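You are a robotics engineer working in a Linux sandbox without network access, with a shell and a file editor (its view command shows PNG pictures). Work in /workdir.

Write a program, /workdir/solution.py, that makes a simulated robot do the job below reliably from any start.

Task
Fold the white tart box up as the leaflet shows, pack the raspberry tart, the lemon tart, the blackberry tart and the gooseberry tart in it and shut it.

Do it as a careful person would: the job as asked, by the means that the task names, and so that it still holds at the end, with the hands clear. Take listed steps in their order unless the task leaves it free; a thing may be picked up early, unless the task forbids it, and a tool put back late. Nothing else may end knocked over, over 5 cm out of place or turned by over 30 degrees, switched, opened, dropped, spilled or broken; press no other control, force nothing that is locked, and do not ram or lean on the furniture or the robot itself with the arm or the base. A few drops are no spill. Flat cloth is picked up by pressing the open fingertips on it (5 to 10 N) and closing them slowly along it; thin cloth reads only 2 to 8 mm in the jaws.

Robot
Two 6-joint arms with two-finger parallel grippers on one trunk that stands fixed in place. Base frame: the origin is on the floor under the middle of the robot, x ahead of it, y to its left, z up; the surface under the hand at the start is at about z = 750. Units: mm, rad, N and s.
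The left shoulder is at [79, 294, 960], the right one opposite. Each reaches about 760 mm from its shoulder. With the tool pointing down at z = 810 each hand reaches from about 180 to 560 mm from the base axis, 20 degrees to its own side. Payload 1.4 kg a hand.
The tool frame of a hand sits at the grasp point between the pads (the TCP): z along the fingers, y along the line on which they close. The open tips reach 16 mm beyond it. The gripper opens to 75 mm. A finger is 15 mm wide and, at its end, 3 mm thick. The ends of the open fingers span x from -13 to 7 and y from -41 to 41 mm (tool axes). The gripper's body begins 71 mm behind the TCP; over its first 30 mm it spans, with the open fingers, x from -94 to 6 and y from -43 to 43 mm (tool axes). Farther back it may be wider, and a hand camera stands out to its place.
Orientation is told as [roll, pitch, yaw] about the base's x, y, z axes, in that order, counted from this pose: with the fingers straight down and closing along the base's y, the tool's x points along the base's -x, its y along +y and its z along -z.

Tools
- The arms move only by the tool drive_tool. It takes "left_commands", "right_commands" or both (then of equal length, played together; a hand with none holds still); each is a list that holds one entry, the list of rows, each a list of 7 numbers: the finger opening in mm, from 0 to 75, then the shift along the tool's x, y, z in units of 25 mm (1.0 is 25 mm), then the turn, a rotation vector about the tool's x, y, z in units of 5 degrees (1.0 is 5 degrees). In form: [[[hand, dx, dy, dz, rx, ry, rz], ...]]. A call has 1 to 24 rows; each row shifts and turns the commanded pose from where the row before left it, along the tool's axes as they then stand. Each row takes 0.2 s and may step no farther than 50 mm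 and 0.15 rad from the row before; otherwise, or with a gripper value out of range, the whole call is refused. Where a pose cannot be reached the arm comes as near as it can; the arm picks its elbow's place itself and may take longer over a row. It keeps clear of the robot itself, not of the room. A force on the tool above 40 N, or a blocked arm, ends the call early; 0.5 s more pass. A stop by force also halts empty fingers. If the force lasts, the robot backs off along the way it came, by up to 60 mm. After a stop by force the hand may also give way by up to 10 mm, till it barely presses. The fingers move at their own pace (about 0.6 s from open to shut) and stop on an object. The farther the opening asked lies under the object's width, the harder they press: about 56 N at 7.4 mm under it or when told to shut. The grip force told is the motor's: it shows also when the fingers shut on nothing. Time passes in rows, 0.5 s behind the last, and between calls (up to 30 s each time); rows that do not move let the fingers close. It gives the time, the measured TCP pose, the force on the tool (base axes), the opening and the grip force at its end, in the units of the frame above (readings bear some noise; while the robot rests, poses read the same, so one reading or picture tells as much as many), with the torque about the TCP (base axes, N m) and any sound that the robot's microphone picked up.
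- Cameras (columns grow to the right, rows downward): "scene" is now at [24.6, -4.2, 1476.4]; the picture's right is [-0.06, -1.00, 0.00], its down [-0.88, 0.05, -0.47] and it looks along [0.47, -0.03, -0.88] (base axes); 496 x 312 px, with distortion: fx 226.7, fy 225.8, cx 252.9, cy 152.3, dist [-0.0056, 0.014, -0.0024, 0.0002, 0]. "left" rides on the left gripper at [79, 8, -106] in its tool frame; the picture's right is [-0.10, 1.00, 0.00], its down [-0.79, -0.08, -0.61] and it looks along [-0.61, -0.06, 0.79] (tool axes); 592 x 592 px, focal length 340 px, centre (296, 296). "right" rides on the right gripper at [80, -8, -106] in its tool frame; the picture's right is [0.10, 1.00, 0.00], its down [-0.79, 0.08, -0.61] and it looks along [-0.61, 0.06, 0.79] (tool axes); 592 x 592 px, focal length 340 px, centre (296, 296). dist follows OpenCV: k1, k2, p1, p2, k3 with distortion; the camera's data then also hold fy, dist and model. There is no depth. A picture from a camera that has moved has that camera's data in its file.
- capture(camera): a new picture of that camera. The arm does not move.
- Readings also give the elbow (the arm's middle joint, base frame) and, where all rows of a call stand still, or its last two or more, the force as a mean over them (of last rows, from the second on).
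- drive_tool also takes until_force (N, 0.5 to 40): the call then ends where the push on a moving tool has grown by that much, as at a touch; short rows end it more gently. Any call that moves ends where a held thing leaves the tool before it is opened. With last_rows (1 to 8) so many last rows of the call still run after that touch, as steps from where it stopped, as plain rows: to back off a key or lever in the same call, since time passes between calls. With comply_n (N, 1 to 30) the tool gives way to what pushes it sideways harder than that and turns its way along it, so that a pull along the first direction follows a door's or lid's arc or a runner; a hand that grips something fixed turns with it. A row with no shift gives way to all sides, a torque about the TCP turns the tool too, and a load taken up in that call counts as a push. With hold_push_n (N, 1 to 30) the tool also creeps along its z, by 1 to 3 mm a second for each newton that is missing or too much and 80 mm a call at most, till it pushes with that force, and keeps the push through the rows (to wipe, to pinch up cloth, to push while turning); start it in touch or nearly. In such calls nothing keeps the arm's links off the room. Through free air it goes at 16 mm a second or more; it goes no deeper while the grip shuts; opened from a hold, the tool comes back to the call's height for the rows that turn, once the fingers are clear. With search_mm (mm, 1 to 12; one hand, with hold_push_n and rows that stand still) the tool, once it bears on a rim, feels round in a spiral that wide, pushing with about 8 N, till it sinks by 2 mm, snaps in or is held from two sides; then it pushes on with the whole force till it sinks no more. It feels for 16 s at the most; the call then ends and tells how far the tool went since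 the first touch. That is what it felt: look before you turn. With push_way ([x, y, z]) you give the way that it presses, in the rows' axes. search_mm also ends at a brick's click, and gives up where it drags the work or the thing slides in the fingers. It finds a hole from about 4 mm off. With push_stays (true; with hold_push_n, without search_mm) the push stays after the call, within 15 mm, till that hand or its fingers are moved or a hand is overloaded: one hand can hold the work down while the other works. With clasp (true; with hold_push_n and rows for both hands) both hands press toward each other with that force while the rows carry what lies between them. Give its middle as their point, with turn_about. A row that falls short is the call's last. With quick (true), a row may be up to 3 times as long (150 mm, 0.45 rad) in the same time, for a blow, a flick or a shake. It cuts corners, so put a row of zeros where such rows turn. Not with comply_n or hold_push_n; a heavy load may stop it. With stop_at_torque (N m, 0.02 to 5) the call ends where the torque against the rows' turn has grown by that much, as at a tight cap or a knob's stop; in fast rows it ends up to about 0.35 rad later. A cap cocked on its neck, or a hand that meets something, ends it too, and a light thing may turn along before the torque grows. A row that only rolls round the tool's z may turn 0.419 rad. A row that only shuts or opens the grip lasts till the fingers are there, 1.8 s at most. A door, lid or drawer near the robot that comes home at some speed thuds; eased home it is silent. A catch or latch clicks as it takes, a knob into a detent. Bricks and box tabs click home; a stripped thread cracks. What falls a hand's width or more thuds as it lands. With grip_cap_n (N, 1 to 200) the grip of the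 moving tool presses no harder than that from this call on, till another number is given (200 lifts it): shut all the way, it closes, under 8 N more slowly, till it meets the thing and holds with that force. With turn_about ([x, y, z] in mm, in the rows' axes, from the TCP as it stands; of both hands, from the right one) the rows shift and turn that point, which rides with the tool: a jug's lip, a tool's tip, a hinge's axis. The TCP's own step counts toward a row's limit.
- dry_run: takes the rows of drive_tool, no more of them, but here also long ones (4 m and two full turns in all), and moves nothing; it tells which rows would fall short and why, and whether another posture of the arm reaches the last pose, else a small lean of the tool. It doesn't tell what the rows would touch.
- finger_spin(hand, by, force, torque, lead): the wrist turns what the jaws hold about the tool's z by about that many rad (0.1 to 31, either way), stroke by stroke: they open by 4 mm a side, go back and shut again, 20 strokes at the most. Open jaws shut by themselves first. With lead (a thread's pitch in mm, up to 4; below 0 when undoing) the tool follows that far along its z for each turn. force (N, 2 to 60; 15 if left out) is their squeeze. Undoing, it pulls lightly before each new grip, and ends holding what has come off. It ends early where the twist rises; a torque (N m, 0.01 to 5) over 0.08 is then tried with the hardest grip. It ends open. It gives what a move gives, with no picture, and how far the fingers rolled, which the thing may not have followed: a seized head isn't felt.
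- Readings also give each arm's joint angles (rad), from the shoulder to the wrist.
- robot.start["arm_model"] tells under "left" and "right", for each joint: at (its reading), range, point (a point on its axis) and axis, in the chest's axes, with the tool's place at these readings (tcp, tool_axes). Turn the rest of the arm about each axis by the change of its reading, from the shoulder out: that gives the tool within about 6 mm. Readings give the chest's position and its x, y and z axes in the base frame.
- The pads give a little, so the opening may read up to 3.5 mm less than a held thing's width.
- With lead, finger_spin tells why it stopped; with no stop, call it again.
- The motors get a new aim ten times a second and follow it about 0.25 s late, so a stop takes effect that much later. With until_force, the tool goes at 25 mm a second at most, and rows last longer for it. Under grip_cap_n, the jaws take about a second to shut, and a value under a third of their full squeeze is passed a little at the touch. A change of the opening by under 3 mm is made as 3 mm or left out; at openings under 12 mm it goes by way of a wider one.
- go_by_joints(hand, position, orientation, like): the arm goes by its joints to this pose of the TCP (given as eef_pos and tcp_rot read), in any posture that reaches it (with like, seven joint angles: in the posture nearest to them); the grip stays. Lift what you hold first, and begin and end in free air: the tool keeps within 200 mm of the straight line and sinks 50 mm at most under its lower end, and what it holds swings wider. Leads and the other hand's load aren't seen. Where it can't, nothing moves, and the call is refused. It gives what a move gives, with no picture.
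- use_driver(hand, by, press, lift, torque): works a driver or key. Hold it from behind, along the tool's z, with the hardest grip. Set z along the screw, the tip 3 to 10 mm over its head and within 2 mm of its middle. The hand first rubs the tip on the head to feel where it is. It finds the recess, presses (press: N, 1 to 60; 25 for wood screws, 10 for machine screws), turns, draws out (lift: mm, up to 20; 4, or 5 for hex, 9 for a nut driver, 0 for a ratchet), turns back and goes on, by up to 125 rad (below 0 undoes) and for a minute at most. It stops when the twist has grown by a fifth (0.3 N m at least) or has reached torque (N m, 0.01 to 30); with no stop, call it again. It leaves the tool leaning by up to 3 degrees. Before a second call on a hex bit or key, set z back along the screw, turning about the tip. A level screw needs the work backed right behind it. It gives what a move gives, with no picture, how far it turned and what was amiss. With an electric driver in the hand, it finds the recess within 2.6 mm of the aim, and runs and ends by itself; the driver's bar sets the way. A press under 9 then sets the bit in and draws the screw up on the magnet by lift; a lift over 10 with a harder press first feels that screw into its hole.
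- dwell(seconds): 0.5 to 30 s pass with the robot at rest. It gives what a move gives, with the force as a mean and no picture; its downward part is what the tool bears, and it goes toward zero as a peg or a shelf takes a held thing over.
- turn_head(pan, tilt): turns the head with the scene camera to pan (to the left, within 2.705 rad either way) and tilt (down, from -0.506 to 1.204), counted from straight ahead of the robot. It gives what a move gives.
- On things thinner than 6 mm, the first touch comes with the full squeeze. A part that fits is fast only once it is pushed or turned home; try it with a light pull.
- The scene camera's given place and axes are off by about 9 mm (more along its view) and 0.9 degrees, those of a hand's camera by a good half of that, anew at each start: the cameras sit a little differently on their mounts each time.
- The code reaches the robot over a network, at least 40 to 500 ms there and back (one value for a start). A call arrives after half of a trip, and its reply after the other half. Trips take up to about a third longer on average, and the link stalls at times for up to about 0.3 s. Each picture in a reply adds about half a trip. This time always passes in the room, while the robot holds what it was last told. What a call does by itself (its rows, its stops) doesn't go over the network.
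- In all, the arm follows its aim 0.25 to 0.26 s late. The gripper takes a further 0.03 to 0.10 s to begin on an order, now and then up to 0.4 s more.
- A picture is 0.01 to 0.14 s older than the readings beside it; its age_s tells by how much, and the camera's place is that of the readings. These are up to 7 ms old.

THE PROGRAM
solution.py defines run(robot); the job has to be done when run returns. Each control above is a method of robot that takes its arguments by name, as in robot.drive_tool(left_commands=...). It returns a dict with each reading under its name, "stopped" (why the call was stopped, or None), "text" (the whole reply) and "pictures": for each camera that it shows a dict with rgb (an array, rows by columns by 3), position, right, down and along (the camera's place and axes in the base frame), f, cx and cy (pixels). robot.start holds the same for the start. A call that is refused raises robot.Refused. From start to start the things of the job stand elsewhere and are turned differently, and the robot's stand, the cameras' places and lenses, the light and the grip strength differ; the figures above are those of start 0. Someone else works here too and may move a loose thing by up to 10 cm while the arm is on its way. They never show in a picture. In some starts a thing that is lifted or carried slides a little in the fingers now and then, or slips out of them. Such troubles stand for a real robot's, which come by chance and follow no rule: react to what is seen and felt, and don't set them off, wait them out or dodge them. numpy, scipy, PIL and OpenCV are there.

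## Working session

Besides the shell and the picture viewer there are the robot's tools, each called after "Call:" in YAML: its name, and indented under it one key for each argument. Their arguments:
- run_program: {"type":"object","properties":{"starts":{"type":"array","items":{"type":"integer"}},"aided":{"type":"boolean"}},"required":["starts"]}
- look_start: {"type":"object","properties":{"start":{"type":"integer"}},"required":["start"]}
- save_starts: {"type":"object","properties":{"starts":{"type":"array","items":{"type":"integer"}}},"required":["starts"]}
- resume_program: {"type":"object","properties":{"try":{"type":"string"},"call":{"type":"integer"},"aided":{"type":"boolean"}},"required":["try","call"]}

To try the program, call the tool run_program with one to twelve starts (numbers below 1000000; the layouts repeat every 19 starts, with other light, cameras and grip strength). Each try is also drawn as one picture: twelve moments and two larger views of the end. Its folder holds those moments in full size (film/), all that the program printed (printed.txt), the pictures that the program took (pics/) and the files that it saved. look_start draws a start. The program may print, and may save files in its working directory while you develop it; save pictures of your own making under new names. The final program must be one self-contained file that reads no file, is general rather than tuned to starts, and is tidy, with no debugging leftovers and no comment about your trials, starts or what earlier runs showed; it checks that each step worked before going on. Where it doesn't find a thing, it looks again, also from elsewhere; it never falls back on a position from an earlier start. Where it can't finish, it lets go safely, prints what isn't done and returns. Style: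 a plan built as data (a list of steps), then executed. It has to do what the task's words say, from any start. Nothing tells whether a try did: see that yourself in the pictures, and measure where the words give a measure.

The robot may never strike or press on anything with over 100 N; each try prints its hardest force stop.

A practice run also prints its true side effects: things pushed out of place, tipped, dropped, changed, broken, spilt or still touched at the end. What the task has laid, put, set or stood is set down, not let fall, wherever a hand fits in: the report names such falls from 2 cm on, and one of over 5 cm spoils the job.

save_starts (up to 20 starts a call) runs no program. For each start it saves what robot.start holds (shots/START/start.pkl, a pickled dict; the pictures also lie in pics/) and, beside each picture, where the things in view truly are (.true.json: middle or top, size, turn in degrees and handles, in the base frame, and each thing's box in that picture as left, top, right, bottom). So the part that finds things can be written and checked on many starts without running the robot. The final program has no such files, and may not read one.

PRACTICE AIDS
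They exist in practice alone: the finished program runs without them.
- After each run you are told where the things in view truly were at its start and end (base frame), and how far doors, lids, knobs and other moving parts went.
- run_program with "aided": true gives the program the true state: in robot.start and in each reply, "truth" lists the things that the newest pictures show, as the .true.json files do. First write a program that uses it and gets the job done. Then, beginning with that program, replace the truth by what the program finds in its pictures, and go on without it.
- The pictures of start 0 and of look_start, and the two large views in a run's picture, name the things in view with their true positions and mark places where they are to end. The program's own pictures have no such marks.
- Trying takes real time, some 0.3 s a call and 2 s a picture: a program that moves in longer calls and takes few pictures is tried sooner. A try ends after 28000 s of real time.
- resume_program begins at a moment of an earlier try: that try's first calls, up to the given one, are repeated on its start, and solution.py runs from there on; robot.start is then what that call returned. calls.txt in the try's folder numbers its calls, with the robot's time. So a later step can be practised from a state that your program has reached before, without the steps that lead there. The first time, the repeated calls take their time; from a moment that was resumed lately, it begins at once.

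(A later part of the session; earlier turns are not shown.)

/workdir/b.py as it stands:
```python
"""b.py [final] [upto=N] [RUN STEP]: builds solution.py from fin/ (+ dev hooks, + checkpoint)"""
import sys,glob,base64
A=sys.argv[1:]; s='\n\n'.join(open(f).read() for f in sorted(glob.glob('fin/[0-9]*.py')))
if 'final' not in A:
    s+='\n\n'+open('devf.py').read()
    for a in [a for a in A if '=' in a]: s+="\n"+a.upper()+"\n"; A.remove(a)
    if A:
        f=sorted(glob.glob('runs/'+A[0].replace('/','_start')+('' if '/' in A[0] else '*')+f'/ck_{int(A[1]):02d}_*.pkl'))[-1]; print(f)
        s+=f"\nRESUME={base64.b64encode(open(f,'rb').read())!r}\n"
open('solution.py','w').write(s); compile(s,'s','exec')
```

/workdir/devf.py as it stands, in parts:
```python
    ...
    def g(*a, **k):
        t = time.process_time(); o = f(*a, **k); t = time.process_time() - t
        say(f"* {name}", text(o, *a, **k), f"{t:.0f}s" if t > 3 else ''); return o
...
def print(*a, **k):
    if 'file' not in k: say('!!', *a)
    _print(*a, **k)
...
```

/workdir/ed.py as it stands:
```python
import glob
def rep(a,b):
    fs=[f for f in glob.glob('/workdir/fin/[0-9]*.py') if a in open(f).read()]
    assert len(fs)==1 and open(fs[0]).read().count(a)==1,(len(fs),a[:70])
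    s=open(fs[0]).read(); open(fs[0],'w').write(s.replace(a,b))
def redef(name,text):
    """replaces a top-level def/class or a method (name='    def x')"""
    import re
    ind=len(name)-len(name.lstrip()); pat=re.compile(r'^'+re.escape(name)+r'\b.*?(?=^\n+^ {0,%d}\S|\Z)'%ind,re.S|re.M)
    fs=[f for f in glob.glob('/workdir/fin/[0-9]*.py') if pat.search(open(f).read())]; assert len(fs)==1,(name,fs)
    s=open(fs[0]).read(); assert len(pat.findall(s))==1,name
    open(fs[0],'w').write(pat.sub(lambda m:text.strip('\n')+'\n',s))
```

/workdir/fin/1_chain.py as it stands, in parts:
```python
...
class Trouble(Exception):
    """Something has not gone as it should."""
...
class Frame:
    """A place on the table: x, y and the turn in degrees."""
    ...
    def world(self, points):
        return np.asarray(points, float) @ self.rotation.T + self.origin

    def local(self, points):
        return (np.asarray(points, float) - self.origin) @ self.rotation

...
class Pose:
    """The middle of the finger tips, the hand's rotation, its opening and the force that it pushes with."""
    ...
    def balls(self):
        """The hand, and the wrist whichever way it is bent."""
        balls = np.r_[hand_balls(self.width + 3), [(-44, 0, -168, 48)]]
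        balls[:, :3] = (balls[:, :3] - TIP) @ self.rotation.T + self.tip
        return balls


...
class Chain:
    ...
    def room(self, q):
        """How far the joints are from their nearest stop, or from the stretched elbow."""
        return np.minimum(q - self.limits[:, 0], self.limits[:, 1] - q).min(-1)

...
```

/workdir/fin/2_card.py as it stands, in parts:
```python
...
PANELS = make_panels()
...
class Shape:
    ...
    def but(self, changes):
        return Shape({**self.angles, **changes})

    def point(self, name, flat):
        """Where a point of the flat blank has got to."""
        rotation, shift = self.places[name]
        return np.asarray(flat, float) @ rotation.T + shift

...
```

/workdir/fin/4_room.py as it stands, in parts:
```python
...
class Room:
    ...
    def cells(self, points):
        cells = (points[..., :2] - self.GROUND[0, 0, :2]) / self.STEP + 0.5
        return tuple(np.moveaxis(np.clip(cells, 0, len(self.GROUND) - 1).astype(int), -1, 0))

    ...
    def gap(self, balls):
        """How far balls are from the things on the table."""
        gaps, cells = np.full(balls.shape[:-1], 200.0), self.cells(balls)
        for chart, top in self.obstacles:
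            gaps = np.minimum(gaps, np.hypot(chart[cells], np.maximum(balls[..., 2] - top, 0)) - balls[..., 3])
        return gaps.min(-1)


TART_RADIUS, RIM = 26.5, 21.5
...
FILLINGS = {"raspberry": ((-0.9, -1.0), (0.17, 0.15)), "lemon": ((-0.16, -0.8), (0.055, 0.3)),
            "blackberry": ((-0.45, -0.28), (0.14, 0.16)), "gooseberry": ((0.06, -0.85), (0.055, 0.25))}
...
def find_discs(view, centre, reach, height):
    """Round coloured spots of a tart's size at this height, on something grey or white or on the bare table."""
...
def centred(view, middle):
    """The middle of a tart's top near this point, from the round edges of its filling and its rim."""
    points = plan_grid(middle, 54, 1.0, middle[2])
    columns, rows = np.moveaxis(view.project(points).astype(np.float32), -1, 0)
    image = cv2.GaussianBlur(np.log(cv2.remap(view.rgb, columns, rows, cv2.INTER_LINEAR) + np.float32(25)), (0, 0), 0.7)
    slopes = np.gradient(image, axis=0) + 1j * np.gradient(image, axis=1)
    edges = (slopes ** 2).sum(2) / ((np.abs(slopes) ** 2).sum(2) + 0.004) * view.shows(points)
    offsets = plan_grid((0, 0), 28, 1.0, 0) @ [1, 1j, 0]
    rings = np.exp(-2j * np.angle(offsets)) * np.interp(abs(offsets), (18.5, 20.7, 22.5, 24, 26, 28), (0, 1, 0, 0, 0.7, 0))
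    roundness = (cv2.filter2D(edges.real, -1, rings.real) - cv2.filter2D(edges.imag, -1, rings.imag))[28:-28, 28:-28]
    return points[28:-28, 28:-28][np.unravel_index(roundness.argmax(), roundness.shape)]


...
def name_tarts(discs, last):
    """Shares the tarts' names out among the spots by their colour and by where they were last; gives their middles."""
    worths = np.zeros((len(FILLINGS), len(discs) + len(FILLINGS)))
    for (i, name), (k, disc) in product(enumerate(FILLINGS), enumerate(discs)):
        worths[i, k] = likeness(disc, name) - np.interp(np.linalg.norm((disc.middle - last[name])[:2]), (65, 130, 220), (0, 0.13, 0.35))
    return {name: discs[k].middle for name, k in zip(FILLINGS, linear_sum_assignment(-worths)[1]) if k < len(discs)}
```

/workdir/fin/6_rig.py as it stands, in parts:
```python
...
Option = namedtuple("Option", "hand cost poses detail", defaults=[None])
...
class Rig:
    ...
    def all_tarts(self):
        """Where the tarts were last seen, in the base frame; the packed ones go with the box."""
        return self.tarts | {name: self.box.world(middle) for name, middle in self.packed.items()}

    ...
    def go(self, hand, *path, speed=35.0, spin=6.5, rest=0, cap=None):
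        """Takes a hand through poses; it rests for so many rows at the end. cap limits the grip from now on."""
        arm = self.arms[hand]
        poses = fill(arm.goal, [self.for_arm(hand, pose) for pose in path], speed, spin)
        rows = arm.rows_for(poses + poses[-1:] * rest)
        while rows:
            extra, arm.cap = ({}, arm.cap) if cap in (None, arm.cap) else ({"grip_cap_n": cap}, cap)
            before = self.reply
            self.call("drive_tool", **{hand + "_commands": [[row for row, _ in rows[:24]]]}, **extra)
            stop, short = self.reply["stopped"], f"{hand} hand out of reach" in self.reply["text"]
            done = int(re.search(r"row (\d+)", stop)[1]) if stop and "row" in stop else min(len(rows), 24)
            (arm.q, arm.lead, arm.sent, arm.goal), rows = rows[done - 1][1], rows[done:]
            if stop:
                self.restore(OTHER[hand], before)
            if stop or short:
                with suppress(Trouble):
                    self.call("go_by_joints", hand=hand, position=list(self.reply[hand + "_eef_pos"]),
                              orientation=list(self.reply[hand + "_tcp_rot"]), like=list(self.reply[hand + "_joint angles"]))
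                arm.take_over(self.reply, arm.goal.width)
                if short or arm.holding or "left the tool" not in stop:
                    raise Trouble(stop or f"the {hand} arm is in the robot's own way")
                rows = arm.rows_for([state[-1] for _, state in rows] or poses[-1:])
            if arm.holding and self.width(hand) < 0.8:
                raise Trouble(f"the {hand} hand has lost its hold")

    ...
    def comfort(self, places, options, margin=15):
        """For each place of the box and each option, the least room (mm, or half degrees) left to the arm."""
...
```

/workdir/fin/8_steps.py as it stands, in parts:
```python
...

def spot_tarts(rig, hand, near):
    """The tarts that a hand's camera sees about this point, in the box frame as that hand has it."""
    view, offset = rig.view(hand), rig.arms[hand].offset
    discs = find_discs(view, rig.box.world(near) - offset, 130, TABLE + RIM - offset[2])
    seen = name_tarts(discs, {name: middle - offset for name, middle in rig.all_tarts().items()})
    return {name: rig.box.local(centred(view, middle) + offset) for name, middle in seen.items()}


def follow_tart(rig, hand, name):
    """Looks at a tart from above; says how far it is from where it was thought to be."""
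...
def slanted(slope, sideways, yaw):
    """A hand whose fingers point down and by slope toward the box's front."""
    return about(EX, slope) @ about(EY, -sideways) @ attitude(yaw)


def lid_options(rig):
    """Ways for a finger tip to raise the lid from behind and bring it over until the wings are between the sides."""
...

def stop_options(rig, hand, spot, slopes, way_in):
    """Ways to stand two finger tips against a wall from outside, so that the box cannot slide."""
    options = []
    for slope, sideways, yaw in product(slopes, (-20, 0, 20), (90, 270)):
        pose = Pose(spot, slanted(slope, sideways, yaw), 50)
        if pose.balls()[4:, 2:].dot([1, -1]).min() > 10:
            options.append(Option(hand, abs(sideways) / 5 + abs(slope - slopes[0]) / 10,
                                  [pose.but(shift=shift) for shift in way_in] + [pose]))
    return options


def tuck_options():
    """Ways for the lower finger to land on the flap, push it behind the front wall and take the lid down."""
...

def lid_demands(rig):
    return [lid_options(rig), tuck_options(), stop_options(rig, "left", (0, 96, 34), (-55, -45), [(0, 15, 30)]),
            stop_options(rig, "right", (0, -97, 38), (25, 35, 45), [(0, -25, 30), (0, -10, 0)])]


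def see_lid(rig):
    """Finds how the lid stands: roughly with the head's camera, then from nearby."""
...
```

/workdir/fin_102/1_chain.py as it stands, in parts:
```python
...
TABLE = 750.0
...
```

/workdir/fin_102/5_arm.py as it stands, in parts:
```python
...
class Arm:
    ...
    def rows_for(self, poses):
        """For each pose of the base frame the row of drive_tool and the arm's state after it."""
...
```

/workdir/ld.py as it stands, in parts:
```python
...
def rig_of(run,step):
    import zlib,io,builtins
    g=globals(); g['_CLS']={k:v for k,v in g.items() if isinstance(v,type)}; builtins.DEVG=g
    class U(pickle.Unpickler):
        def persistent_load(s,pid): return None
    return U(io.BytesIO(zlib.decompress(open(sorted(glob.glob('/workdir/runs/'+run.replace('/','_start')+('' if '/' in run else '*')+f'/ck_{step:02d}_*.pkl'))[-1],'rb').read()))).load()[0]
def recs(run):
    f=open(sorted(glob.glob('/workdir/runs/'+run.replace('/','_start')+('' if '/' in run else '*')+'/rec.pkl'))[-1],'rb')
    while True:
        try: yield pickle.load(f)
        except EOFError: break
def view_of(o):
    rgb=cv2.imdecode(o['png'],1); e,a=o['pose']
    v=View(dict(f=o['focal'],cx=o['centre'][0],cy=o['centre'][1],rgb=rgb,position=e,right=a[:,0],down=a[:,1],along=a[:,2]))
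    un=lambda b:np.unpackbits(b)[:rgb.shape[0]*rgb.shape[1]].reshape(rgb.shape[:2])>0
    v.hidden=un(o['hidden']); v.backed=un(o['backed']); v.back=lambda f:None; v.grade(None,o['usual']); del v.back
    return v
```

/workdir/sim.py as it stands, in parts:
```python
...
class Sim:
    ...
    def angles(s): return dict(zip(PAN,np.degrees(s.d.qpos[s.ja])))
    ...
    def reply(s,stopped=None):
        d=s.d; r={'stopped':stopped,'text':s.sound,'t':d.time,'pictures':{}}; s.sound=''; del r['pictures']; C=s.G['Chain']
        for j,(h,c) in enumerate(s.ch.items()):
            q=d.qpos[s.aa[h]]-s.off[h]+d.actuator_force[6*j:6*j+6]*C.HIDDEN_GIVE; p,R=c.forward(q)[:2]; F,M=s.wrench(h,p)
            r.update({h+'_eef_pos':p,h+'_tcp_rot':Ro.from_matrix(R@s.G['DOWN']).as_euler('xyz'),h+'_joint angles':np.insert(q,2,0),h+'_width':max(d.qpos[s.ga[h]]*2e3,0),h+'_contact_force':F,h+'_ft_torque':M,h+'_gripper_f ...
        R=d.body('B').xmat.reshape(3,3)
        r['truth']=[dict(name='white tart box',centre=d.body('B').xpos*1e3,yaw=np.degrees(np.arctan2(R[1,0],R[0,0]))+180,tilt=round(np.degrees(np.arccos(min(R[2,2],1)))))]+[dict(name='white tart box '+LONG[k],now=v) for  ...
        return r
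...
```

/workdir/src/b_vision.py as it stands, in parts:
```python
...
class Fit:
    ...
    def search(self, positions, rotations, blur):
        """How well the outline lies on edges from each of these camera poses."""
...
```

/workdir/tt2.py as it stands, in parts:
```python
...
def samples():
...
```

View /workdir/v/a.png

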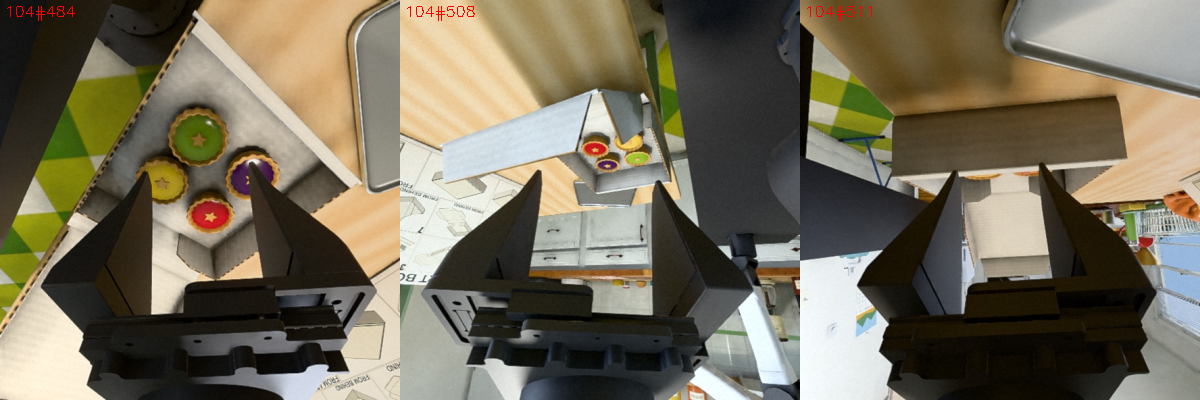

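```bash
cd /workdir; cat fin/5_arm* | sed -n 1,126p; sed -n 120,238p fin/1_chain*; python3 - <<'E'
from ld import *
for o in recs('104'):
    if 379<=o['n']<=385 and 'r' in o: print(o['n'],np.round(o['r']['right_joint angles'],2).tolist(),o['r']['right_eef_pos'],o['r']['right_tcp_rot'])
E
```

```text
# ---------------------------------------------------------------- the arms


class Arm:
    """One arm: its command, and the errors between what its motors read and where it truly is."""

    # Joint offsets, sag of three joints per N m, turn and shift of the camera on its mount.
    PRIOR = np.r_[np.zeros(6), 0.0012, 0.0016, 0.0065, np.zeros(6)]
    SPREAD = np.r_[np.full(6, 0.035), 0.0007, 0.0007, 0.002, np.full(3, 0.007), np.full(3, 4.0)]
    TIP_CORNER = np.array([5.9, 1.7, 15.7])

    def __init__(self, start, hand):
        self.hand, self.chain, self.errors = hand, Chain(start, hand), self.PRIOR.copy()
        (position, rotation), (eye, axes) = read_pose(start, hand), View(start["pictures"][hand]).pose
        self.mount = rotation.T @ (eye - position), rotation.T @ axes
        self.sightings, self.tips = [], None
        self.offset, self.cap, self.holding = np.zeros(3), 200, False
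        self.take_over(start, start[hand + "_width"])

    def take_over(self, reply, width):
        """Goes on from where the hand is."""
        self.q = self.sent = self.joints(reply)
        self.lead, self.trim, self.goal = np.zeros(6), np.zeros(3), self.pose_at(self.q, width)

    def joints(self, reply):
        q = np.array(reply[self.hand + "_joint angles"])[Chain.JOINTS]
        exact = self.chain.inverse(*read_pose(reply, self.hand), q)
        return q if exact is None else exact

    def bend(self, weight, errors):
        return errors[:6] + np.r_[0, errors[6:9], 0, 0] * weight

    def true_pose(self, q):
        return self.chain.forward(q + self.bend(self.chain.weight(q), self.errors))[:2]

    def pose_at(self, q, width):
        position, rotation = self.true_pose(q)
        return Pose(WORLD.local(position + rotation @ TIP), rotation, width)

    def camera_on(self, position, rotation, errors):
        return position + rotation @ (self.mount[0] + errors[12:]), rotation @ self.mount[1] @ turn(errors[9:12])

    def solve(self, pose, q=None):
        """The motor angles (near q) that truly put the finger tips at this pose, or None."""
        position = WORLD.world(pose.tip) - pose.rotation @ TIP
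        first = self.chain.postures(position, pose.rotation) if q is None else q + self.errors[:6]
        true = self.chain.inverse(position, pose.rotation, first)
        return None if true is None else true - self.bend(self.chain.weight(true - self.errors[:6]), self.errors)

    def balls(self, q, width):
        """The hand, wrist and forearm (the last seven) as balls in the base frame, for one posture or many."""
        position, rotation, points, _ = self.chain.forward(q + self.errors[:6])
        hand = hand_balls(width)
        shares = np.linspace(0, 1, 7)[:, None]
        centres = np.concatenate([hand[:, :3] @ np.swapaxes(rotation, -1, -2) + position[..., None, :],
                                  points[..., 4:5, :], points[..., 3:5, :].mean(-2, keepdims=True),
                                  points[..., 2:3, :] * shares + points[..., 3:4, :] * (1 - shares)], -2)
        radii = np.broadcast_to(np.r_[hand[:, 3], np.full(9, 42.0)][:, None], centres.shape[:-1] + (1,))
        return np.concatenate([centres, radii], -1)

    def cover(self, q, width):
        """Balls that cover all of the arm in a picture."""
        points = self.chain.forward(q + self.errors[:6])[2]
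        links = np.r_[np.linspace(points[1], points[2], 8), np.linspace(points[2], points[3], 10)]
        return np.r_[self.balls(q, width) + [0, 0, 0, 9], np.c_[links, np.r_[np.full(8, 70), np.linspace(75, 52, 10)]]]

    def rows_for(self, poses):
        """For each pose of the base frame the row of drive_tool and the arm's state after it."""
        q, lead, sent, rows = self.q, self.lead, self.sent, []
        for pose in poses:
            before, q = q, self.solve(pose.but(shift=self.trim), q)
            if q is None:
                raise Trouble(f"the {self.hand} hand cannot reach far enough")
            lead = np.clip(lead + 2 * (q - before), -Chain.FRICTION, Chain.FRICTION)
            command = q + lead + self.chain.effort(q, pose.push) * (Chain.GIVE + Chain.HIDDEN_GIVE)
            command = np.clip(command, self.chain.limits[:, 0] + 0.035, self.chain.limits[:, 1] - 0.035)
            step = self.chain.step(sent, command)
            count = int(max(np.linalg.norm(step[:3]) / 46, np.linalg.norm(step[3:]) / 0.143)) + 1
            for part in np.linspace(sent, command, count + 1)[1:]:
                row = np.r_[np.clip(pose.width, 0, 75), self.chain.step(sent, part) / np.repeat([25, np.radians(5)], 3)]
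                rows.append((row.tolist(), (q, lead, part, pose)))
                sent = part
        return rows

    def add_sighting(self, q, fit):
        covariance = fit.covariance[3:, 3:] + np.diag(np.repeat([0.003, 0.8], 3) ** 2)
        whiten = np.linalg.inv(np.linalg.cholesky(covariance))
        self.sightings.append((q, self.chain.weight(q), fit.box, *fit.pose, whiten))

    def misfits(self, errors, box):
        """All sightings of the flat blank and of the finger tips against the model, in standard deviations."""
        parts = [(errors - self.PRIOR) / self.SPREAD]
        for q, weight, seen, eye, axes, whiten in self.sightings:
            position, rotation = self.camera_on(*self.chain.forward(q + self.bend(weight, errors))[:2], errors)
            rotation = seen.rotation @ box.rotation.T @ rotation
            parts.append(whiten @ np.r_[rotvec(rotation @ axes.T), seen.world(box.local(position)) - eye])
        if self.tips:
            lens, pixels, width = self.tips
            corners = np.array([(self.TIP_CORNER + EY * width / 2) * [1, side, 1] for side in (-1, 1)])
            parts.append((project(corners, self.camera_on(np.zeros(3), np.eye(3), errors), *lens) - pixels).ravel())
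        return np.concatenate(parts)


def fit_errors(arms, guess):
    """Fits both arms' errors and the blank's place to all sightings; gives that place."""
    spread = np.array([10.0, 10.0, 1.7])

    def misfits(x):
        parts = [arm.misfits(errors, Frame(*x[30:])) for arm, errors in zip(arms, x[:30].reshape(2, -1))]
        return np.concatenate(parts + [(x[30:] - guess.values) / spread])

    first = np.concatenate([arm.errors for arm in arms] + [guess.values])
    scale = np.r_[Arm.SPREAD, Arm.SPREAD, spread]
    x = least_squares(misfits, first, x_scale=scale, loss="soft_l1", f_scale=2.0, max_nfev=20).x
    for arm, errors in zip(arms, x[:30].reshape(2, -1)):
        arm.errors = errors
        arm.goal = arm.pose_at(arm.q, arm.goal.width)
    return Frame(*x[30:])


def body_gap(balls):
    """How far balls are from the robot's platform and from the arms' feet."""
    x, y, z, radius = np.moveaxis(balls, -1, 0)
    platform = np.hypot(np.maximum(x - 146, 0), np.maximum(z - 835, 0))
    foot = np.hypot(np.maximum(np.hypot(x - 60, np.abs(y) - 300) - 40, 0), np.maximum(z - 990, 0))
    return (np.minimum(platform, foot) - radius).min(-1)
    def toward(self, other, share):
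        rotation = self.rotation @ turn(rotvec(self.rotation.T @ other.rotation) * share)
        return Pose(self.tip + (other.tip - self.tip) * share, rotation,
                    self.width + (other.width - self.width) * share, self.push + (other.push - self.push) * share)

    def seen_from(self, frame, own):
        """This pose of the frame own, told in another frame."""
        change = frame.rotation.T @ own.rotation
        return Pose(frame.local(own.world(self.tip)), change @ self.rotation, self.width, change @ self.push)

    def balls(self):
        """The hand, and the wrist whichever way it is bent."""
        balls = np.r_[hand_balls(self.width + 3), [(-44, 0, -168, 48)]]
        balls[:, :3] = (balls[:, :3] - TIP) @ self.rotation.T + self.tip
        return balls


def read_pose(reply, hand):
    rotation = Rotation.from_euler("xyz", reply[hand + "_tcp_rot"]).as_matrix() @ DOWN
    return np.array(reply[hand + "_eef_pos"], float), rotation


class Chain:
    """The kinematics of one arm as its motors read it."""

    JOINTS = [0, 1, 3, 4, 5, 6]
    # The give of each joint in rad per N m: in its motor, which the readings show, and behind it, which they don't.
    GIVE = np.array([1 / 300] * 3 + [1 / 11] * 3)
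    HIDDEN_GIVE = np.array([0.0012, 0.0012, 0.0016, 0.0065, 0.0065, 0.0065])
    # How far friction lets each joint trail its command.
    FRICTION = np.array([0.0005, 0.003, 0.003, 0.008, 0.009, 0.009])

    def __init__(self, start, hand):
        model = start["arm_model"][hand]
        axes, origin = np.array(start["chest axes"]).T, np.array(start["chest position"])
        self.at = np.array(model["at"])[self.JOINTS]
        self.limits = np.array(model["range"])[self.JOINTS]
        self.limits[2, 0] = 0.4
        self.points = np.array(model["point"])[self.JOINTS] @ axes.T + origin
        self.axes = np.array(model["axis"])[self.JOINTS] @ axes.T
        self.axes /= np.linalg.norm(self.axes, axis=1)[:, None]
        self.skews = np.cross(np.eye(3), self.axes[:, None])
        self.tcp = axes @ np.array(model["tcp"]) + origin
        self.tool = orthonormal(axes @ np.array(model["tool_axes"]).T)

    def forward(self, q):
        """TCP position and rotation, and each joint's point and axis, for one posture or many."""
        angles = (q - self.at)[..., None, None]
        turns = np.eye(3) + np.sin(angles) * self.skews + (1 - np.cos(angles)) * (self.skews @ self.skews)
        rotation, shift = np.eye(3), np.zeros(3)
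        points, axes = np.empty(q.shape + (3,)), np.empty(q.shape + (3,))
        for i in range(6):
            points[..., i, :], axes[..., i, :] = rotation @ self.points[i] + shift, rotation @ self.axes[i]
            rotation = rotation @ turns[..., i, :, :]
            shift = points[..., i, :] - rotation @ self.points[i]
        return rotation @ self.tcp + shift, rotation @ self.tool, points, axes

    def step(self, q, to):
        """The TCP's shift and turn from one posture to another, in the tool's axes."""
        (start, end), (axes, rotation) = self.forward(np.array([q, to]))[:2]
        return np.r_[(end - start) @ axes, rotvec(axes.T @ rotation)]

    def inverse(self, position, rotation, q):
        """The joint angles near q for a TCP pose, or None."""
        q = np.array(q, float)
        for _ in range(25):
            p, r, points, axes = self.forward(q)
            miss = np.r_[(position - p) / 200, rotvec(rotation @ r.T)]
            if np.abs(miss).max() < 2e-4:
                return q
            jac = np.r_[np.cross(axes, p - points).T / 200, axes.T]
            step = np.linalg.solve(jac.T @ jac + 1e-4 * np.eye(6), jac.T @ miss)
            q += step * min(1.0, 0.5 / np.abs(step).max())
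            q[2] = max(q[2], 0.3)
        return None

    def postures(self, positions, rotations):
        """The joint angles for many TCP poses at once, in closed form."""
        tcp, tool, points, axes = self.forward(np.zeros(6))
        side = axes[0, 2]
        centre = np.array([points[5, 0], points[0, 1], points[5, 2]])
        upper, fore, last = points[2] - points[1], points[3] - points[2], centre[2] - points[3, 2]
        wrist = positions + rotations @ (tool.T @ (centre - tcp))
        out = wrist - points[0]
        azimuth = np.arctan2(out[..., 1], out[..., 0])
        c, s = np.cos(azimuth)[..., None], np.sin(azimuth)[..., None]
        ahead, up = c * rotations[..., 0, :] + s * rotations[..., 1, :], rotations[..., 2, :]
        sideways = side * (c * rotations[..., 1, :] - s * rotations[..., 0, :])
        pitch = np.arctan2(ahead[..., 2], up[..., 2]) % (2 * np.pi)
        roll = np.arctan2(up[..., 0] * np.sin(pitch) - ahead[..., 0] * np.cos(pitch),
                          ahead[..., 1] * np.cos(pitch) - up[..., 1] * np.sin(pitch))
        roll = (np.pi - side * (np.pi / 2 + roll)) % (2 * np.pi) - np.pi
        far = np.hypot(out[..., 0], out[..., 1]) - last * np.sin(pitch) - (points[1, 0] - points[0, 0])
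        high = wrist[..., 2] - last * np.cos(pitch) - points[1, 2]
        a, b = np.hypot(upper[0], upper[2]), np.hypot(fore[0], fore[2])
        bend = np.arccos(np.clip((far ** 2 + high ** 2 - a * a - b * b) / (2 * a * b), -1, 1))
        shoulder = np.arctan2(far, high) - np.arctan2(b * np.sin(bend), a + b * np.cos(bend))
        elbow = bend - np.arctan2(fore[0], fore[2])
        swing = np.arccos(np.clip(sideways[..., 2], -1, 1))
        return np.stack([azimuth * side, shoulder, elbow, pitch - shoulder - elbow, swing, roll], -1)

    def room(self, q):
        """How far the joints are from their nearest stop, or from the stretched elbow."""
        return np.minimum(q - self.limits[:, 0], self.limits[:, 1] - q).min(-1)

    def effort(self, q, push):
        """The joints' torques with which the finger tips push with this force."""
        position, rotation, points, axes = self.forward(q)
        return np.cross(axes, position + rotation @ TIP - points) @ push / 1000

    def weight(self, q):
        """The torque of the links' weight on each joint."""
        _, rotation, points, axes = self.forward(q)
        centres = [points[1:3].mean(0), points[2:4].mean(0), points[4], points[5] + rotation[:, 2] * 45]
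        torque = np.zeros(6)
        for centre, mass, last in zip(centres, (1.5, 1.0, 0.8, 0.75), (2, 3, 4, 6)):
            arm = centre - points[:last]
            torque[:last] += mass * 9.81e-3 * (arm[:, 0] * axes[:last, 1] - arm[:, 1] * axes[:last, 0])
        return torque
379 [0.49, 1.07, 0.0, 0.97, 1.13, 1.54, -1.06] [491.3, -108.4, 790.3] [0.031, -0.014, 1.552]
380 [0.48, 1.09, 0.0, 0.93, 1.13, 1.54, -1.06] [497.7, -107.2, 790.4] [0.019, -0.019, 1.547]
381 [0.69, 0.78, 0.0, 1.51, 0.86, 1.55, -0.88] [388.8, -69.0, 790.3] [0.017, -0.016, 1.562]
382 [0.72, 0.72, 0.0, 1.62, 0.78, 1.58, -0.85] [375.1, -71.1, 789.8] [-0.021, -0.012, 1.562]
383 [0.71, 0.72, 0.0, 1.62, 0.78, 1.57, -0.85] [374.9, -71.5, 789.8] [-0.019, -0.014, 1.56]
384 [0.71, 0.72, 0.0, 1.62, 0.78, 1.57, -0.85] [374.8, -71.4, 789.9] [-0.019, -0.014, 1.56]
385 [0.71, 0.72, 0.0, 1.62, 0.78, 1.57, -0.85] [374.8, -71.4, 789.9] [-0.019, -0.014, 1.56]
```

```bash
cd /workdir; python3 - <<'E'
from ld import *
for o in recs('104'):
    if o['n'] in (382,383) and 'r' in o: print(o['r']['text'][:700],'\n')
E
grep -n "^38[1-4]" runs/104_start14/calls.txt | cut -c1-600; grep -h "out of reach" runs/09[5-9]*/log.txt runs/10*/log.txt | cut -c1-200
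```

```text
t: 1032.4
left_eef_pos: [219.7, 392.9, 945.3]
left_tcp_rot: [-0.043, 0.028, 0.005]
left_contact_force: [0.4, 0.5, 0.2]
left_ft_torque: [0.01, 0.01, 0.0]
left_width: 74.9
left_gripper_force: 0.0
left_joint angles: [-0.449, -0.134, 0.0, 2.094, 1.223, 1.543, -0.443]
left_elbow: [46.1, 293.1, 1221.9]
right_eef_pos: [375.1, -71.1, 789.8]
right_tcp_rot: [-0.021, -0.012, 1.562]
right_contact_force: [5.1, 4.0, 3.9]
right_ft_torque: [0.17, 0.89, -0.07]
right_width: 2.3
right_gripper_force: 53.2
right_joint angles: [0.716, 0.719, 0.0, 1.623, 0.775, 1.576, -0.846]
right_elbow: [205.9, -173.2, 1158.9]
right joints allow a turn about the tool's z of: [2.967, -1.222]
chest position: [0.0, -0.0, 960.1]
che 

t: 1034.3
left_eef_pos: [219.6, 392.9, 945.3]
left_tcp_rot: [-0.043, 0.028, 0.005]
left_contact_force: [0.3, 0.2, 0.0]
left_ft_torque: [0.03, -0.01, 0.02]
left_width: 74.9
left_gripper_force: 0.0
left_joint angles: [-0.449, -0.134, 0.0, 2.094, 1.223, 1.543, -0.443]
left_elbow: [46.1, 293.1, 1221.9]
right_eef_pos: [374.9, -71.5, 789.8]
right_tcp_rot: [-0.019, -0.014, 1.56]
right_contact_force: [-2.8, -3.2, -0.3]
right_ft_torque: [-0.01, 0.0, -0.04]
right_width: 14.4
right_gripper_force: 0.1
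right_joint angles: [0.714, 0.719, 0.0, 1.625, 0.775, 1.573, -0.846]
right_elbow: [207.1, -173.0, 1159.0]
right hand out of reach, approached as far as the arm can: row 1 (row 1: the arm can't take that po 

381:381 1031.6 s drive_tool
382:382 1032.4 s drive_tool
383:383 1034.3 s drive_tool
384:384 1035.1 s go_by_joints
!#383  right hand out of reach, approached as far as the arm can: row 1 (row 1: the arm can't take that pose from this posture; short by 0.0 mm and 0.052 rad)
```

```bash
cd /workdir; python3 - <<'E'
from ld import *
rig=rig_of('104',19); rig.room.obstacles=[]
places=[Frame(*p) for p in ((410,-130,0),(300,-90,0),(410,-130,-25),(410,-130,25),(380,-200,0))]
for yaw in (90,270):
  for slope in (-60,-55,-50,-45,-35,-25):
    pose=Pose((0,96,34),slanted(slope,0,yaw),50)
    gaps=[rig.shape.but({'back wall':90,'lid':l,'flap':55}).gap(pose.balls(),[n for n in PANELS if n not in ('flap','lid')]+[]) for l in (48,55,62,68)]
    b=pose.balls()[4:]; g=[]
    for l in (48,55,62,68):
        sh=rig.shape.but({'back wall':90,'lid':l,'flap':55}); bb=pose.balls().copy(); 
        pts=sh.point('flap',PANELS['flap'].samples[:,0]); g.append((np.linalg.norm(bb[:,None,:3]-pts,axis=-1)-bb[:,3:]).min())
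    print(yaw,slope,'x',pose.rotation[:,0].round(2).tolist(),'floor',b[:,2:].dot([1,-1]).min().round(),np.round(g),rig.comfort(places,[Option('left',0,[pose])])[:,0].round())
print()
for yaw in (90,270):
  for slope in (25,35,45,55):
    pose=Pose((0,-97,38),slanted(slope,0,yaw),50); b=pose.balls()[4:]
    print(yaw,slope,'x',pose.rotation[:,0].round(2).tolist(),'floor',b[:,2:].dot([1,-1]).min().round(),rig.shape.but({'back wall':90,'lid':78}).gap(b).round(),rig.comfort(places,[Option('right',0,[pose])])[:,0].round())
E
```

```text
90 -60 x [-0.0, -0.5, 0.87] floor -13.0 [70. 64. 62. 43.] [-26. -30.  53. -94. -52.]
90 -55 x [-0.0, -0.57, 0.82] floor -3.0 [59. 55. 58. 39.] [-20. -25.  58. -91. -46.]
90 -50 x [-0.0, -0.64, 0.77] floor 7.0 [49. 47. 54. 35.] [-16. -22.  60. -88. -41.]
90 -45 x [-0.0, -0.71, 0.71] floor 17.0 [38. 40. 49. 31.] [-14. -20.  61. -86. -38.]
90 -35 x [-0.0, -0.82, 0.57] floor 37.0 [18. 30. 38. 22.] [-11. -19.  55. -83. -34.]
90 -25 x [-0.0, -0.91, 0.42] floor 46.0 [ 5. 23. 26. 13.] [-12. -22.  49. -82. -33.]
270 -60 x [0.0, 0.5, -0.87] floor 9.0 [33. 21. 20.  9.] [75. 59. 53. 77. 90.]
270 -55 x [0.0, 0.57, -0.82] floor 23.0 [23. 13. 13.  4.] [84. 65. 63. 85. 97.]
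270 -50 x [0.0, 0.64, -0.77] floor 36.0 [13.  5.  7. -0.] [ 92.  71.  64.  93. 104.]
270 -45 x [0.0, 0.71, -0.71] floor 48.0 [ 5.  1.  2. -3.] [101.  78.  63. 103. 112.]
270 -35 x [0.0, 0.82, -0.57] floor 54.0 [-8.  1.  3. -3.] [119.  83.  58. 115. 126.]
270 -25 x [0.0, 0.91, -0.42] floor 57.0 [-5. -9. -8. -3.] [103.  85.  50. 123.  99.]

90 25 x [-0.0, -0.91, -0.42] floor 61.0 12.0 [71. 74. 91. 18. 45.]
90 35 x [-0.0, -0.82, -0.57] floor 58.0 14.0 [60. 69. 79.  5. 30.]
90 45 x [-0.0, -0.71, -0.71] floor 52.0 16.0 [ 47.  67.  69. -11.  13.]
90 55 x [-0.0, -0.57, -0.82] floor 27.0 18.0 [ 29.  49.  61. -30.  -9.]
270 25 x [0.0, 0.91, 0.42] floor 50.0 18.0 [70. 57. 11. 48. 88.]
270 35 x [0.0, 0.82, 0.57] floor 41.0 20.0 [81. 69. 19. 31. 79.]
270 45 x [0.0, 0.71, 0.71] floor 21.0 21.0 [88. 74. 26. 10. 67.]
270 55 x [0.0, 0.57, 0.82] floor 1.0 1.0 [ 71.  70.  30. -17.  50.]
```

```bash
cd /workdir; python3 - <<'E'
from ed import *
rep('''            stop, short = self.reply["stopped"], f"{hand} hand out of reach" in self.reply["text"]
''','''            stop = self.reply["stopped"]
            short = re.search(rf"{hand} hand out of reach(?:.*short by ([\\d.]+) mm and ([\\d.]+) rad)?", self.reply["text"])
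''')
rep('''                if short or arm.holding or "left the tool" not in stop:
                    raise Trouble(stop or f"the {hand} arm is in the robot's own way")
                rows = arm.rows_for([state[-1] for _, state in rows] or poses[-1:])
''','''                if stop and (arm.holding or "left the tool" not in stop):
                    raise Trouble(stop)
                if short and not (short[1] and float(short[1]) < 4 and float(short[2]) < 0.1):
                    raise Trouble(f"the {hand} arm is in the robot's own way")
                rows = arm.rows_for([state[-1] for _, state in rows] or poses[-1:] * bool(stop))
''')
redef('def stop_options','''
def stop_options(rig, hand, spot, slopes, way_in, lids):
    """Ways to stand two finger tips against a wall from outside, clear of the lid at these angles."""
    options, stages = [], [rig.shape.but({"back wall": 90, "lid": lid, "flap": 55}) for lid in lids]
    for slope, yaw in product(slopes, (90, 270)):
        pose = Pose(spot, slanted(slope, 0, yaw), 50)
        gap = min(stage.gap(pose.balls()[8:]) for stage in stages)
        if gap > 8:
            options.append(Option(hand, max(0, 20 - gap) / 2, [pose.but(shift=shift) for shift in way_in] + [pose]))
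    return options
''')
redef('def lid_demands','''
def lid_demands(rig):
    return [lid_options(rig), tuck_options(),
            stop_options(rig, "left", (0, 96, 34), (-57, -54, -45, -38), [(0, 15, 30), (0, 8, 0)], (48, 55, 62)),
            stop_options(rig, "right", (0, -97, 38), (25, 35, 45), [(0, -35, 30), (0, -28, 0)], (78,))]
''')
rep('''    return points[28:-28, 28:-28][np.unravel_index(roundness.argmax(), roundness.shape)]
''','''    best = np.unravel_index(roundness.argmax(), roundness.shape)
    return points[28:-28, 28:-28][best], roundness[best] / abs(rings).sum()
''')
rep('''    """The middle of a tart's top near this point, from the round edges of its filling and its rim."""''','''    """The middle of a tart's top near this point, from the edges of its filling and rim, and how round they are."""''')
redef('def spot_tarts','''
def spot_tarts(rig, hand, near):
    """The tarts that a hand's camera sees about this point, in the box frame as that hand has it."""
    view, offset, discs = rig.view(hand), rig.arms[hand].offset, []
    for disc in find_discs(view, rig.box.world(near) - offset, 130, TABLE + RIM - offset[2]):
        middle, roundness = centred(view, disc.middle)
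        discs += [disc._replace(middle=middle + offset)] * (roundness > 0.3 and rig.room.depth[rig.room.cells(middle)] > 5)
    return {name: rig.box.local(middle) for name, middle in name_tarts(discs, rig.all_tarts()).items()}
''')
E
python3 - <<'E'
from ld import *
rig=rig_of('104',19)
for o in lid_demands(rig)[2:]: print([(round(x.cost,1),x.poses[-1].rotation[:,0].round(2).tolist()) for x in o])
for run in ('104','103'):
  for o in recs(run):
    if o['control']=='view' and o['camera']!='scene' and o['n'] in ((484,468,470,471,415,399,401,504,498) if run=='104' else (360,362,402,409,425,472)):
        v=view_of(o); T=np.array([t['centre'] for k,t in o['T'].items() if k in FILLINGS]); c=T[np.linalg.norm(T-v.pose[0],axis=1).argmin()]
        print(o['n'],[(round(float(centred(v,d.middle)[1]),2),'T' if np.linalg.norm((T-centred(v,d.middle)[0])[:,:2],axis=1).min()<17 else '-') for d in find_discs(v,c,130,TABLE+RIM)])
E
```

```text
[(np.float64(2.6), [0.0, 0.54, -0.84]), (np.float64(5.0), [0.0, 0.59, -0.81]), (np.float64(1.7), [-0.0, -0.71, 0.71]), (0.0, [-0.0, -0.79, 0.62])]
[(0.0, [-0.0, -0.91, -0.42]), (0.0, [0.0, 0.91, 0.42]), (0.0, [-0.0, -0.82, -0.57]), (0.0, [0.0, 0.82, 0.57]), (0.0, [-0.0, -0.71, -0.71]), (0.0, [0.0, 0.71, 0.71])]
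399 [(0.76, 'T'), (0.66, 'T'), (0.68, 'T'), (0.77, 'T'), (0.23, '-'), (0.19, '-'), (0.12, '-'), (0.11, '-'), (0.19, '-')]
401 [(0.75, 'T'), (0.58, 'T'), (0.77, 'T'), (0.66, 'T'), (0.25, '-'), (0.21, '-'), (0.16, '-'), (0.17, '-')]
415 [(0.78, 'T'), (0.19, '-'), (0.09, '-'), (0.09, '-'), (0.23, '-'), (0.08, '-')]
471 [(0.7, 'T'), (0.18, '-'), (0.15, '-'), (0.14, '-'), (0.1, '-'), (0.2, 'T')]
484 [(0.74, 'T'), (0.67, 'T'), (0.55, 'T'), (0.25, '-'), (0.25, '-'), (0.53, 'T'), (0.19, '-'), (0.08, '-'), (0.17, '-'), (0.19, '-'), (0.07, '-')]
498 [(0.75, 'T'), (0.69, 'T'), (0.5, 'T'), (0.59, 'T'), (0.22, '-'), (0.23, '-'), (0.19, '-'), (0.19, '-'), (0.17, '-'), (0.22, '-'), (0.13, '-')]
504 [(0.8, 'T'), (0.79, 'T'), (0.69, 'T'), (0.74, 'T'), (0.25, '-'), (0.2, '-')]
360 [(0.58, 'T'), (0.7, 'T'), (0.63, 'T'), (0.65, 'T')]
362 [(0.62, 'T'), (0.63, 'T'), (0.6, 'T'), (0.59, 'T'), (0.23, '-')]
402 [(0.7, 'T'), (0.07, '-')]
409 [(0.69, 'T'), (0.66, 'T'), (0.74, 'T'), (0.15, '-'), (0.25, '-'), (0.23, '-'), (0.24, '-'), (0.22, '-'), (0.13, '-')]
425 [(0.68, 'T'), (0.73, 'T'), (0.14, '-'), (0.14, '-'), (0.3, '-')]
472 [(0.73, 'T'), (0.71, 'T'), (0.72, 'T'), (0.66, 'T'), (0.09, '-'), (0.19, '-')]
```

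```bash
cd /workdir; python3 - <<'E'
from ed import *
rep('''        discs += [disc._replace(middle=middle + offset)] * (roundness > 0.3 and rig.room.depth[rig.room.cells(middle)] > 5)
''','''        if roundness > 0.35:
            discs.append(disc._replace(middle=middle + offset))
''')
E
for s in 14 9; do F=12 W=125 python3 dry.py 095/$s 13 | grep -v "^==\|spot_t" ; done;  python3 b.py first=12 tries=3 095/9 13
```

```text
* best_place [409,-157,-86]->[410,-130,0] hint(410, -130, 0) worth[20] space62
* choose right comfort47 cost0 near side al0 lean0 f-1
* choose right comfort41 cost0 flap al0 lean12 f1
* best_place [410,-130,0]->[320,-80,8] hint(410, -130, 0) worth[19,20,19,20,20,20,17,20] space14 13s
* choose right comfort32 cost0 far side al0 lean0 f1
* best_route left comfort4 cost2 z[0,0,-100] x[97,26,0] at[37,-35,12]
* best_route left comfort18 cost1 z[0,0,-100] x[-97,-26,0] at[-37,-37,12]
* best_route left comfort4 cost1 z[0,0,-100] x[71,71,0] at[36,34,12]
* best_route left comfort38 cost1 z[0,0,-100] x[-71,71,0] at[-36,34,12]
* choose right comfort44 cost0 z[0,0,-100] x[-100,0,0] at[-3,0,142]
* choose left comfort75 cost0 z[0,-42,-91] x[-100,0,0] at[0,60,115]
* beside right comfort23 cost0 z[64,45,-62] x[-54,84,5] at[0,16,109] gap34
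* beside left comfort24 cost3 z[0,-84,-54] x[0,54,-84] at[0,96,34] gap95
* beside right comfort64 cost0 z[0,42,-91] x[0,-91,-42] at[0,-97,38] gap80
* choose left comfort75 cost0 z[0,-42,-91] x[-100,0,0] at[0,60,115]
!! The box is folded, packed and shut.
 cpu 21
* best_place [460,-173,-57]->[460,-173,-57] hint(410, -130, 0) worth[18] space38
* choose right comfort23 cost2 flap al-45 lean0 f1
* best_place [460,-173,-57]->[365,-55,8] hint(410, -130, 0) worth[19,20,19,19,20,20,17,20] space10 10s
* choose right comfort42 cost0 near side al0 lean0 f-1
* best_route left comfort4 cost3 z[0,0,-100] x[97,26,0] at[37,-35,12]
* best_route left comfort4 cost0 z[0,0,-100] x[-71,-71,0] at[-36,-38,12]
* best_route left comfort6 cost1 z[0,0,-100] x[71,71,0] at[36,34,12]
* best_route left comfort4 cost0 z[0,0,-100] x[-87,50,0] at[-37,34,12]
* choose left comfort22 cost0 z[0,0,-100] x[87,50,0] at[3,2,142]
* choose left comfort87 cost0 z[0,-42,-91] x[-100,0,0] at[0,60,115]
* beside right comfort29 cost0 z[64,45,-62] x[-54,84,5] at[0,16,109] gap34
* beside left comfort35 cost3 z[0,-84,-54] x[0,54,-84] at[0,96,34] gap95
* beside right comfort62 cost0 z[0,42,-91] x[0,-91,-42] at[0,-97,38] gap80
* choose left comfort87 cost0 z[0,-42,-91] x[-100,0,0] at[0,60,115]
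!! The box is folded, packed and shut.
 cpu 17
runs/095_start9/ck_13_340.pkl
```

Call:
resume_program:
  try: "095_start9"
  call: 340
  aided: true

```text
start 9: the program ran to its end; ended at 1501 s after 224 calls; force stops 1, the hardest at 42 N; side effects: tart sheet tipped; tart box on the floor; tart sheet on the floor; tart sheet was pushed out of place; picture: runs/105_start9/film.png
truly, at the start (base frame, mm): white tart box middle [456.0, -169.0, 751.0], turned -167.0 degrees; raspberry tart middle [505.0, 133.0, 763.0], turned 88.0 degrees; lemon tart middle [508.0, 219.0, 763.0], turned 88.0 degrees; blackberry tart middle [419.0, 136.0, 763.0], turned 88.0 degrees; gooseberry tart middle [422.0, 222.0, 763.0], turned 88.0 degrees; white tart box right front ear middle [321.0, -80.0, 751.0], turned to -0.0 degrees (shut 90.0, open 0.0); white tart box right side middle [348.0, -195.0, 751.0], turned to 0.0 degrees (shut 90.0, open 0.0); white tart box front wall middle [429.0, -56.0, 751.0], turned to -0.0 degrees (shut 90.0, open 0.0); white tart box wall top middle [423.0, -29.0, 751.0], turned to -0.0 degrees (shut 90.0, open 0.0); white tart box inner wall middle [417.0, -2.0, 751.0], turned to 0.0 degrees (shut 90.0, open 0.0); white tart box left front ear middle [537.0, -29.0, 751.0], turned to -0.0 degrees (shut 90.0, open 0.0); white tart box right back ear middle [374.0, -307.0, 751.0], turned to 0.0 degrees (shut 90.0, open 0.0); white tart box left side middle [564.0, -144.0, 751.0], turned to 0.0 degrees (shut 90.0, open 0.0); white tart box back wall middle [482.0, -282.0, 751.0], turned to -0.0 degrees (shut 90.0, open 0.0); small baking sheet middle [463.0, 177.0, 755.0], turned 88.0 degrees; white tart box left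 back ear middle [590.0, -257.0, 751.0], turned to 0.0 degrees (shut 90.0, open 0.0)
truly, at the end (base frame, mm): 
truly, parts that move: white tart box right front ear turns from 90 (shut) to 0 (open) degrees: -0 at the start, -28.2 to 139.3 on the way, 89.6 at the end; white tart box right side turns from 90 (shut) to 0 (open) degrees: 0 at the start, 0 to 148.3 on the way, 90.4 at the end; white tart box front wall turns from 90 (shut) to 0 (open) degrees: -0 at the start, -1.7 to 90.5 on the way, 89.5 at the end; white tart box wall top turns from 90 (shut) to 0 (open) degrees: -0 at the start, -0.1 to 106.4 on the way, 80.8 at the end; white tart box inner wall turns from 90 (shut) to 0 (open) degrees: 0 at the start, 0 to 112.1 on the way, 98.3 at the end; white tart box left front ear turns from 90 (shut) to 0 (open) degrees: -0 at the start, -33.4 to 131.4 on the way, 89.6 at the end; white tart box right back ear turns from 90 (shut) to 0 (open) degrees: 0 at the start, -28.8 to 149 on the way, 88.4 at the end; white tart box left side turns from 90 (shut) to 0 (open) degrees: 0 at the start, 0 to 149.5 on the way, 88.6 at the end
shut the lid: stopped in row 8 (left hand): the force on the tool passed its limit at 42 N (the readings are from after the stop); the commanded pose is now the measured one
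The box is folded, packed and shut.
```

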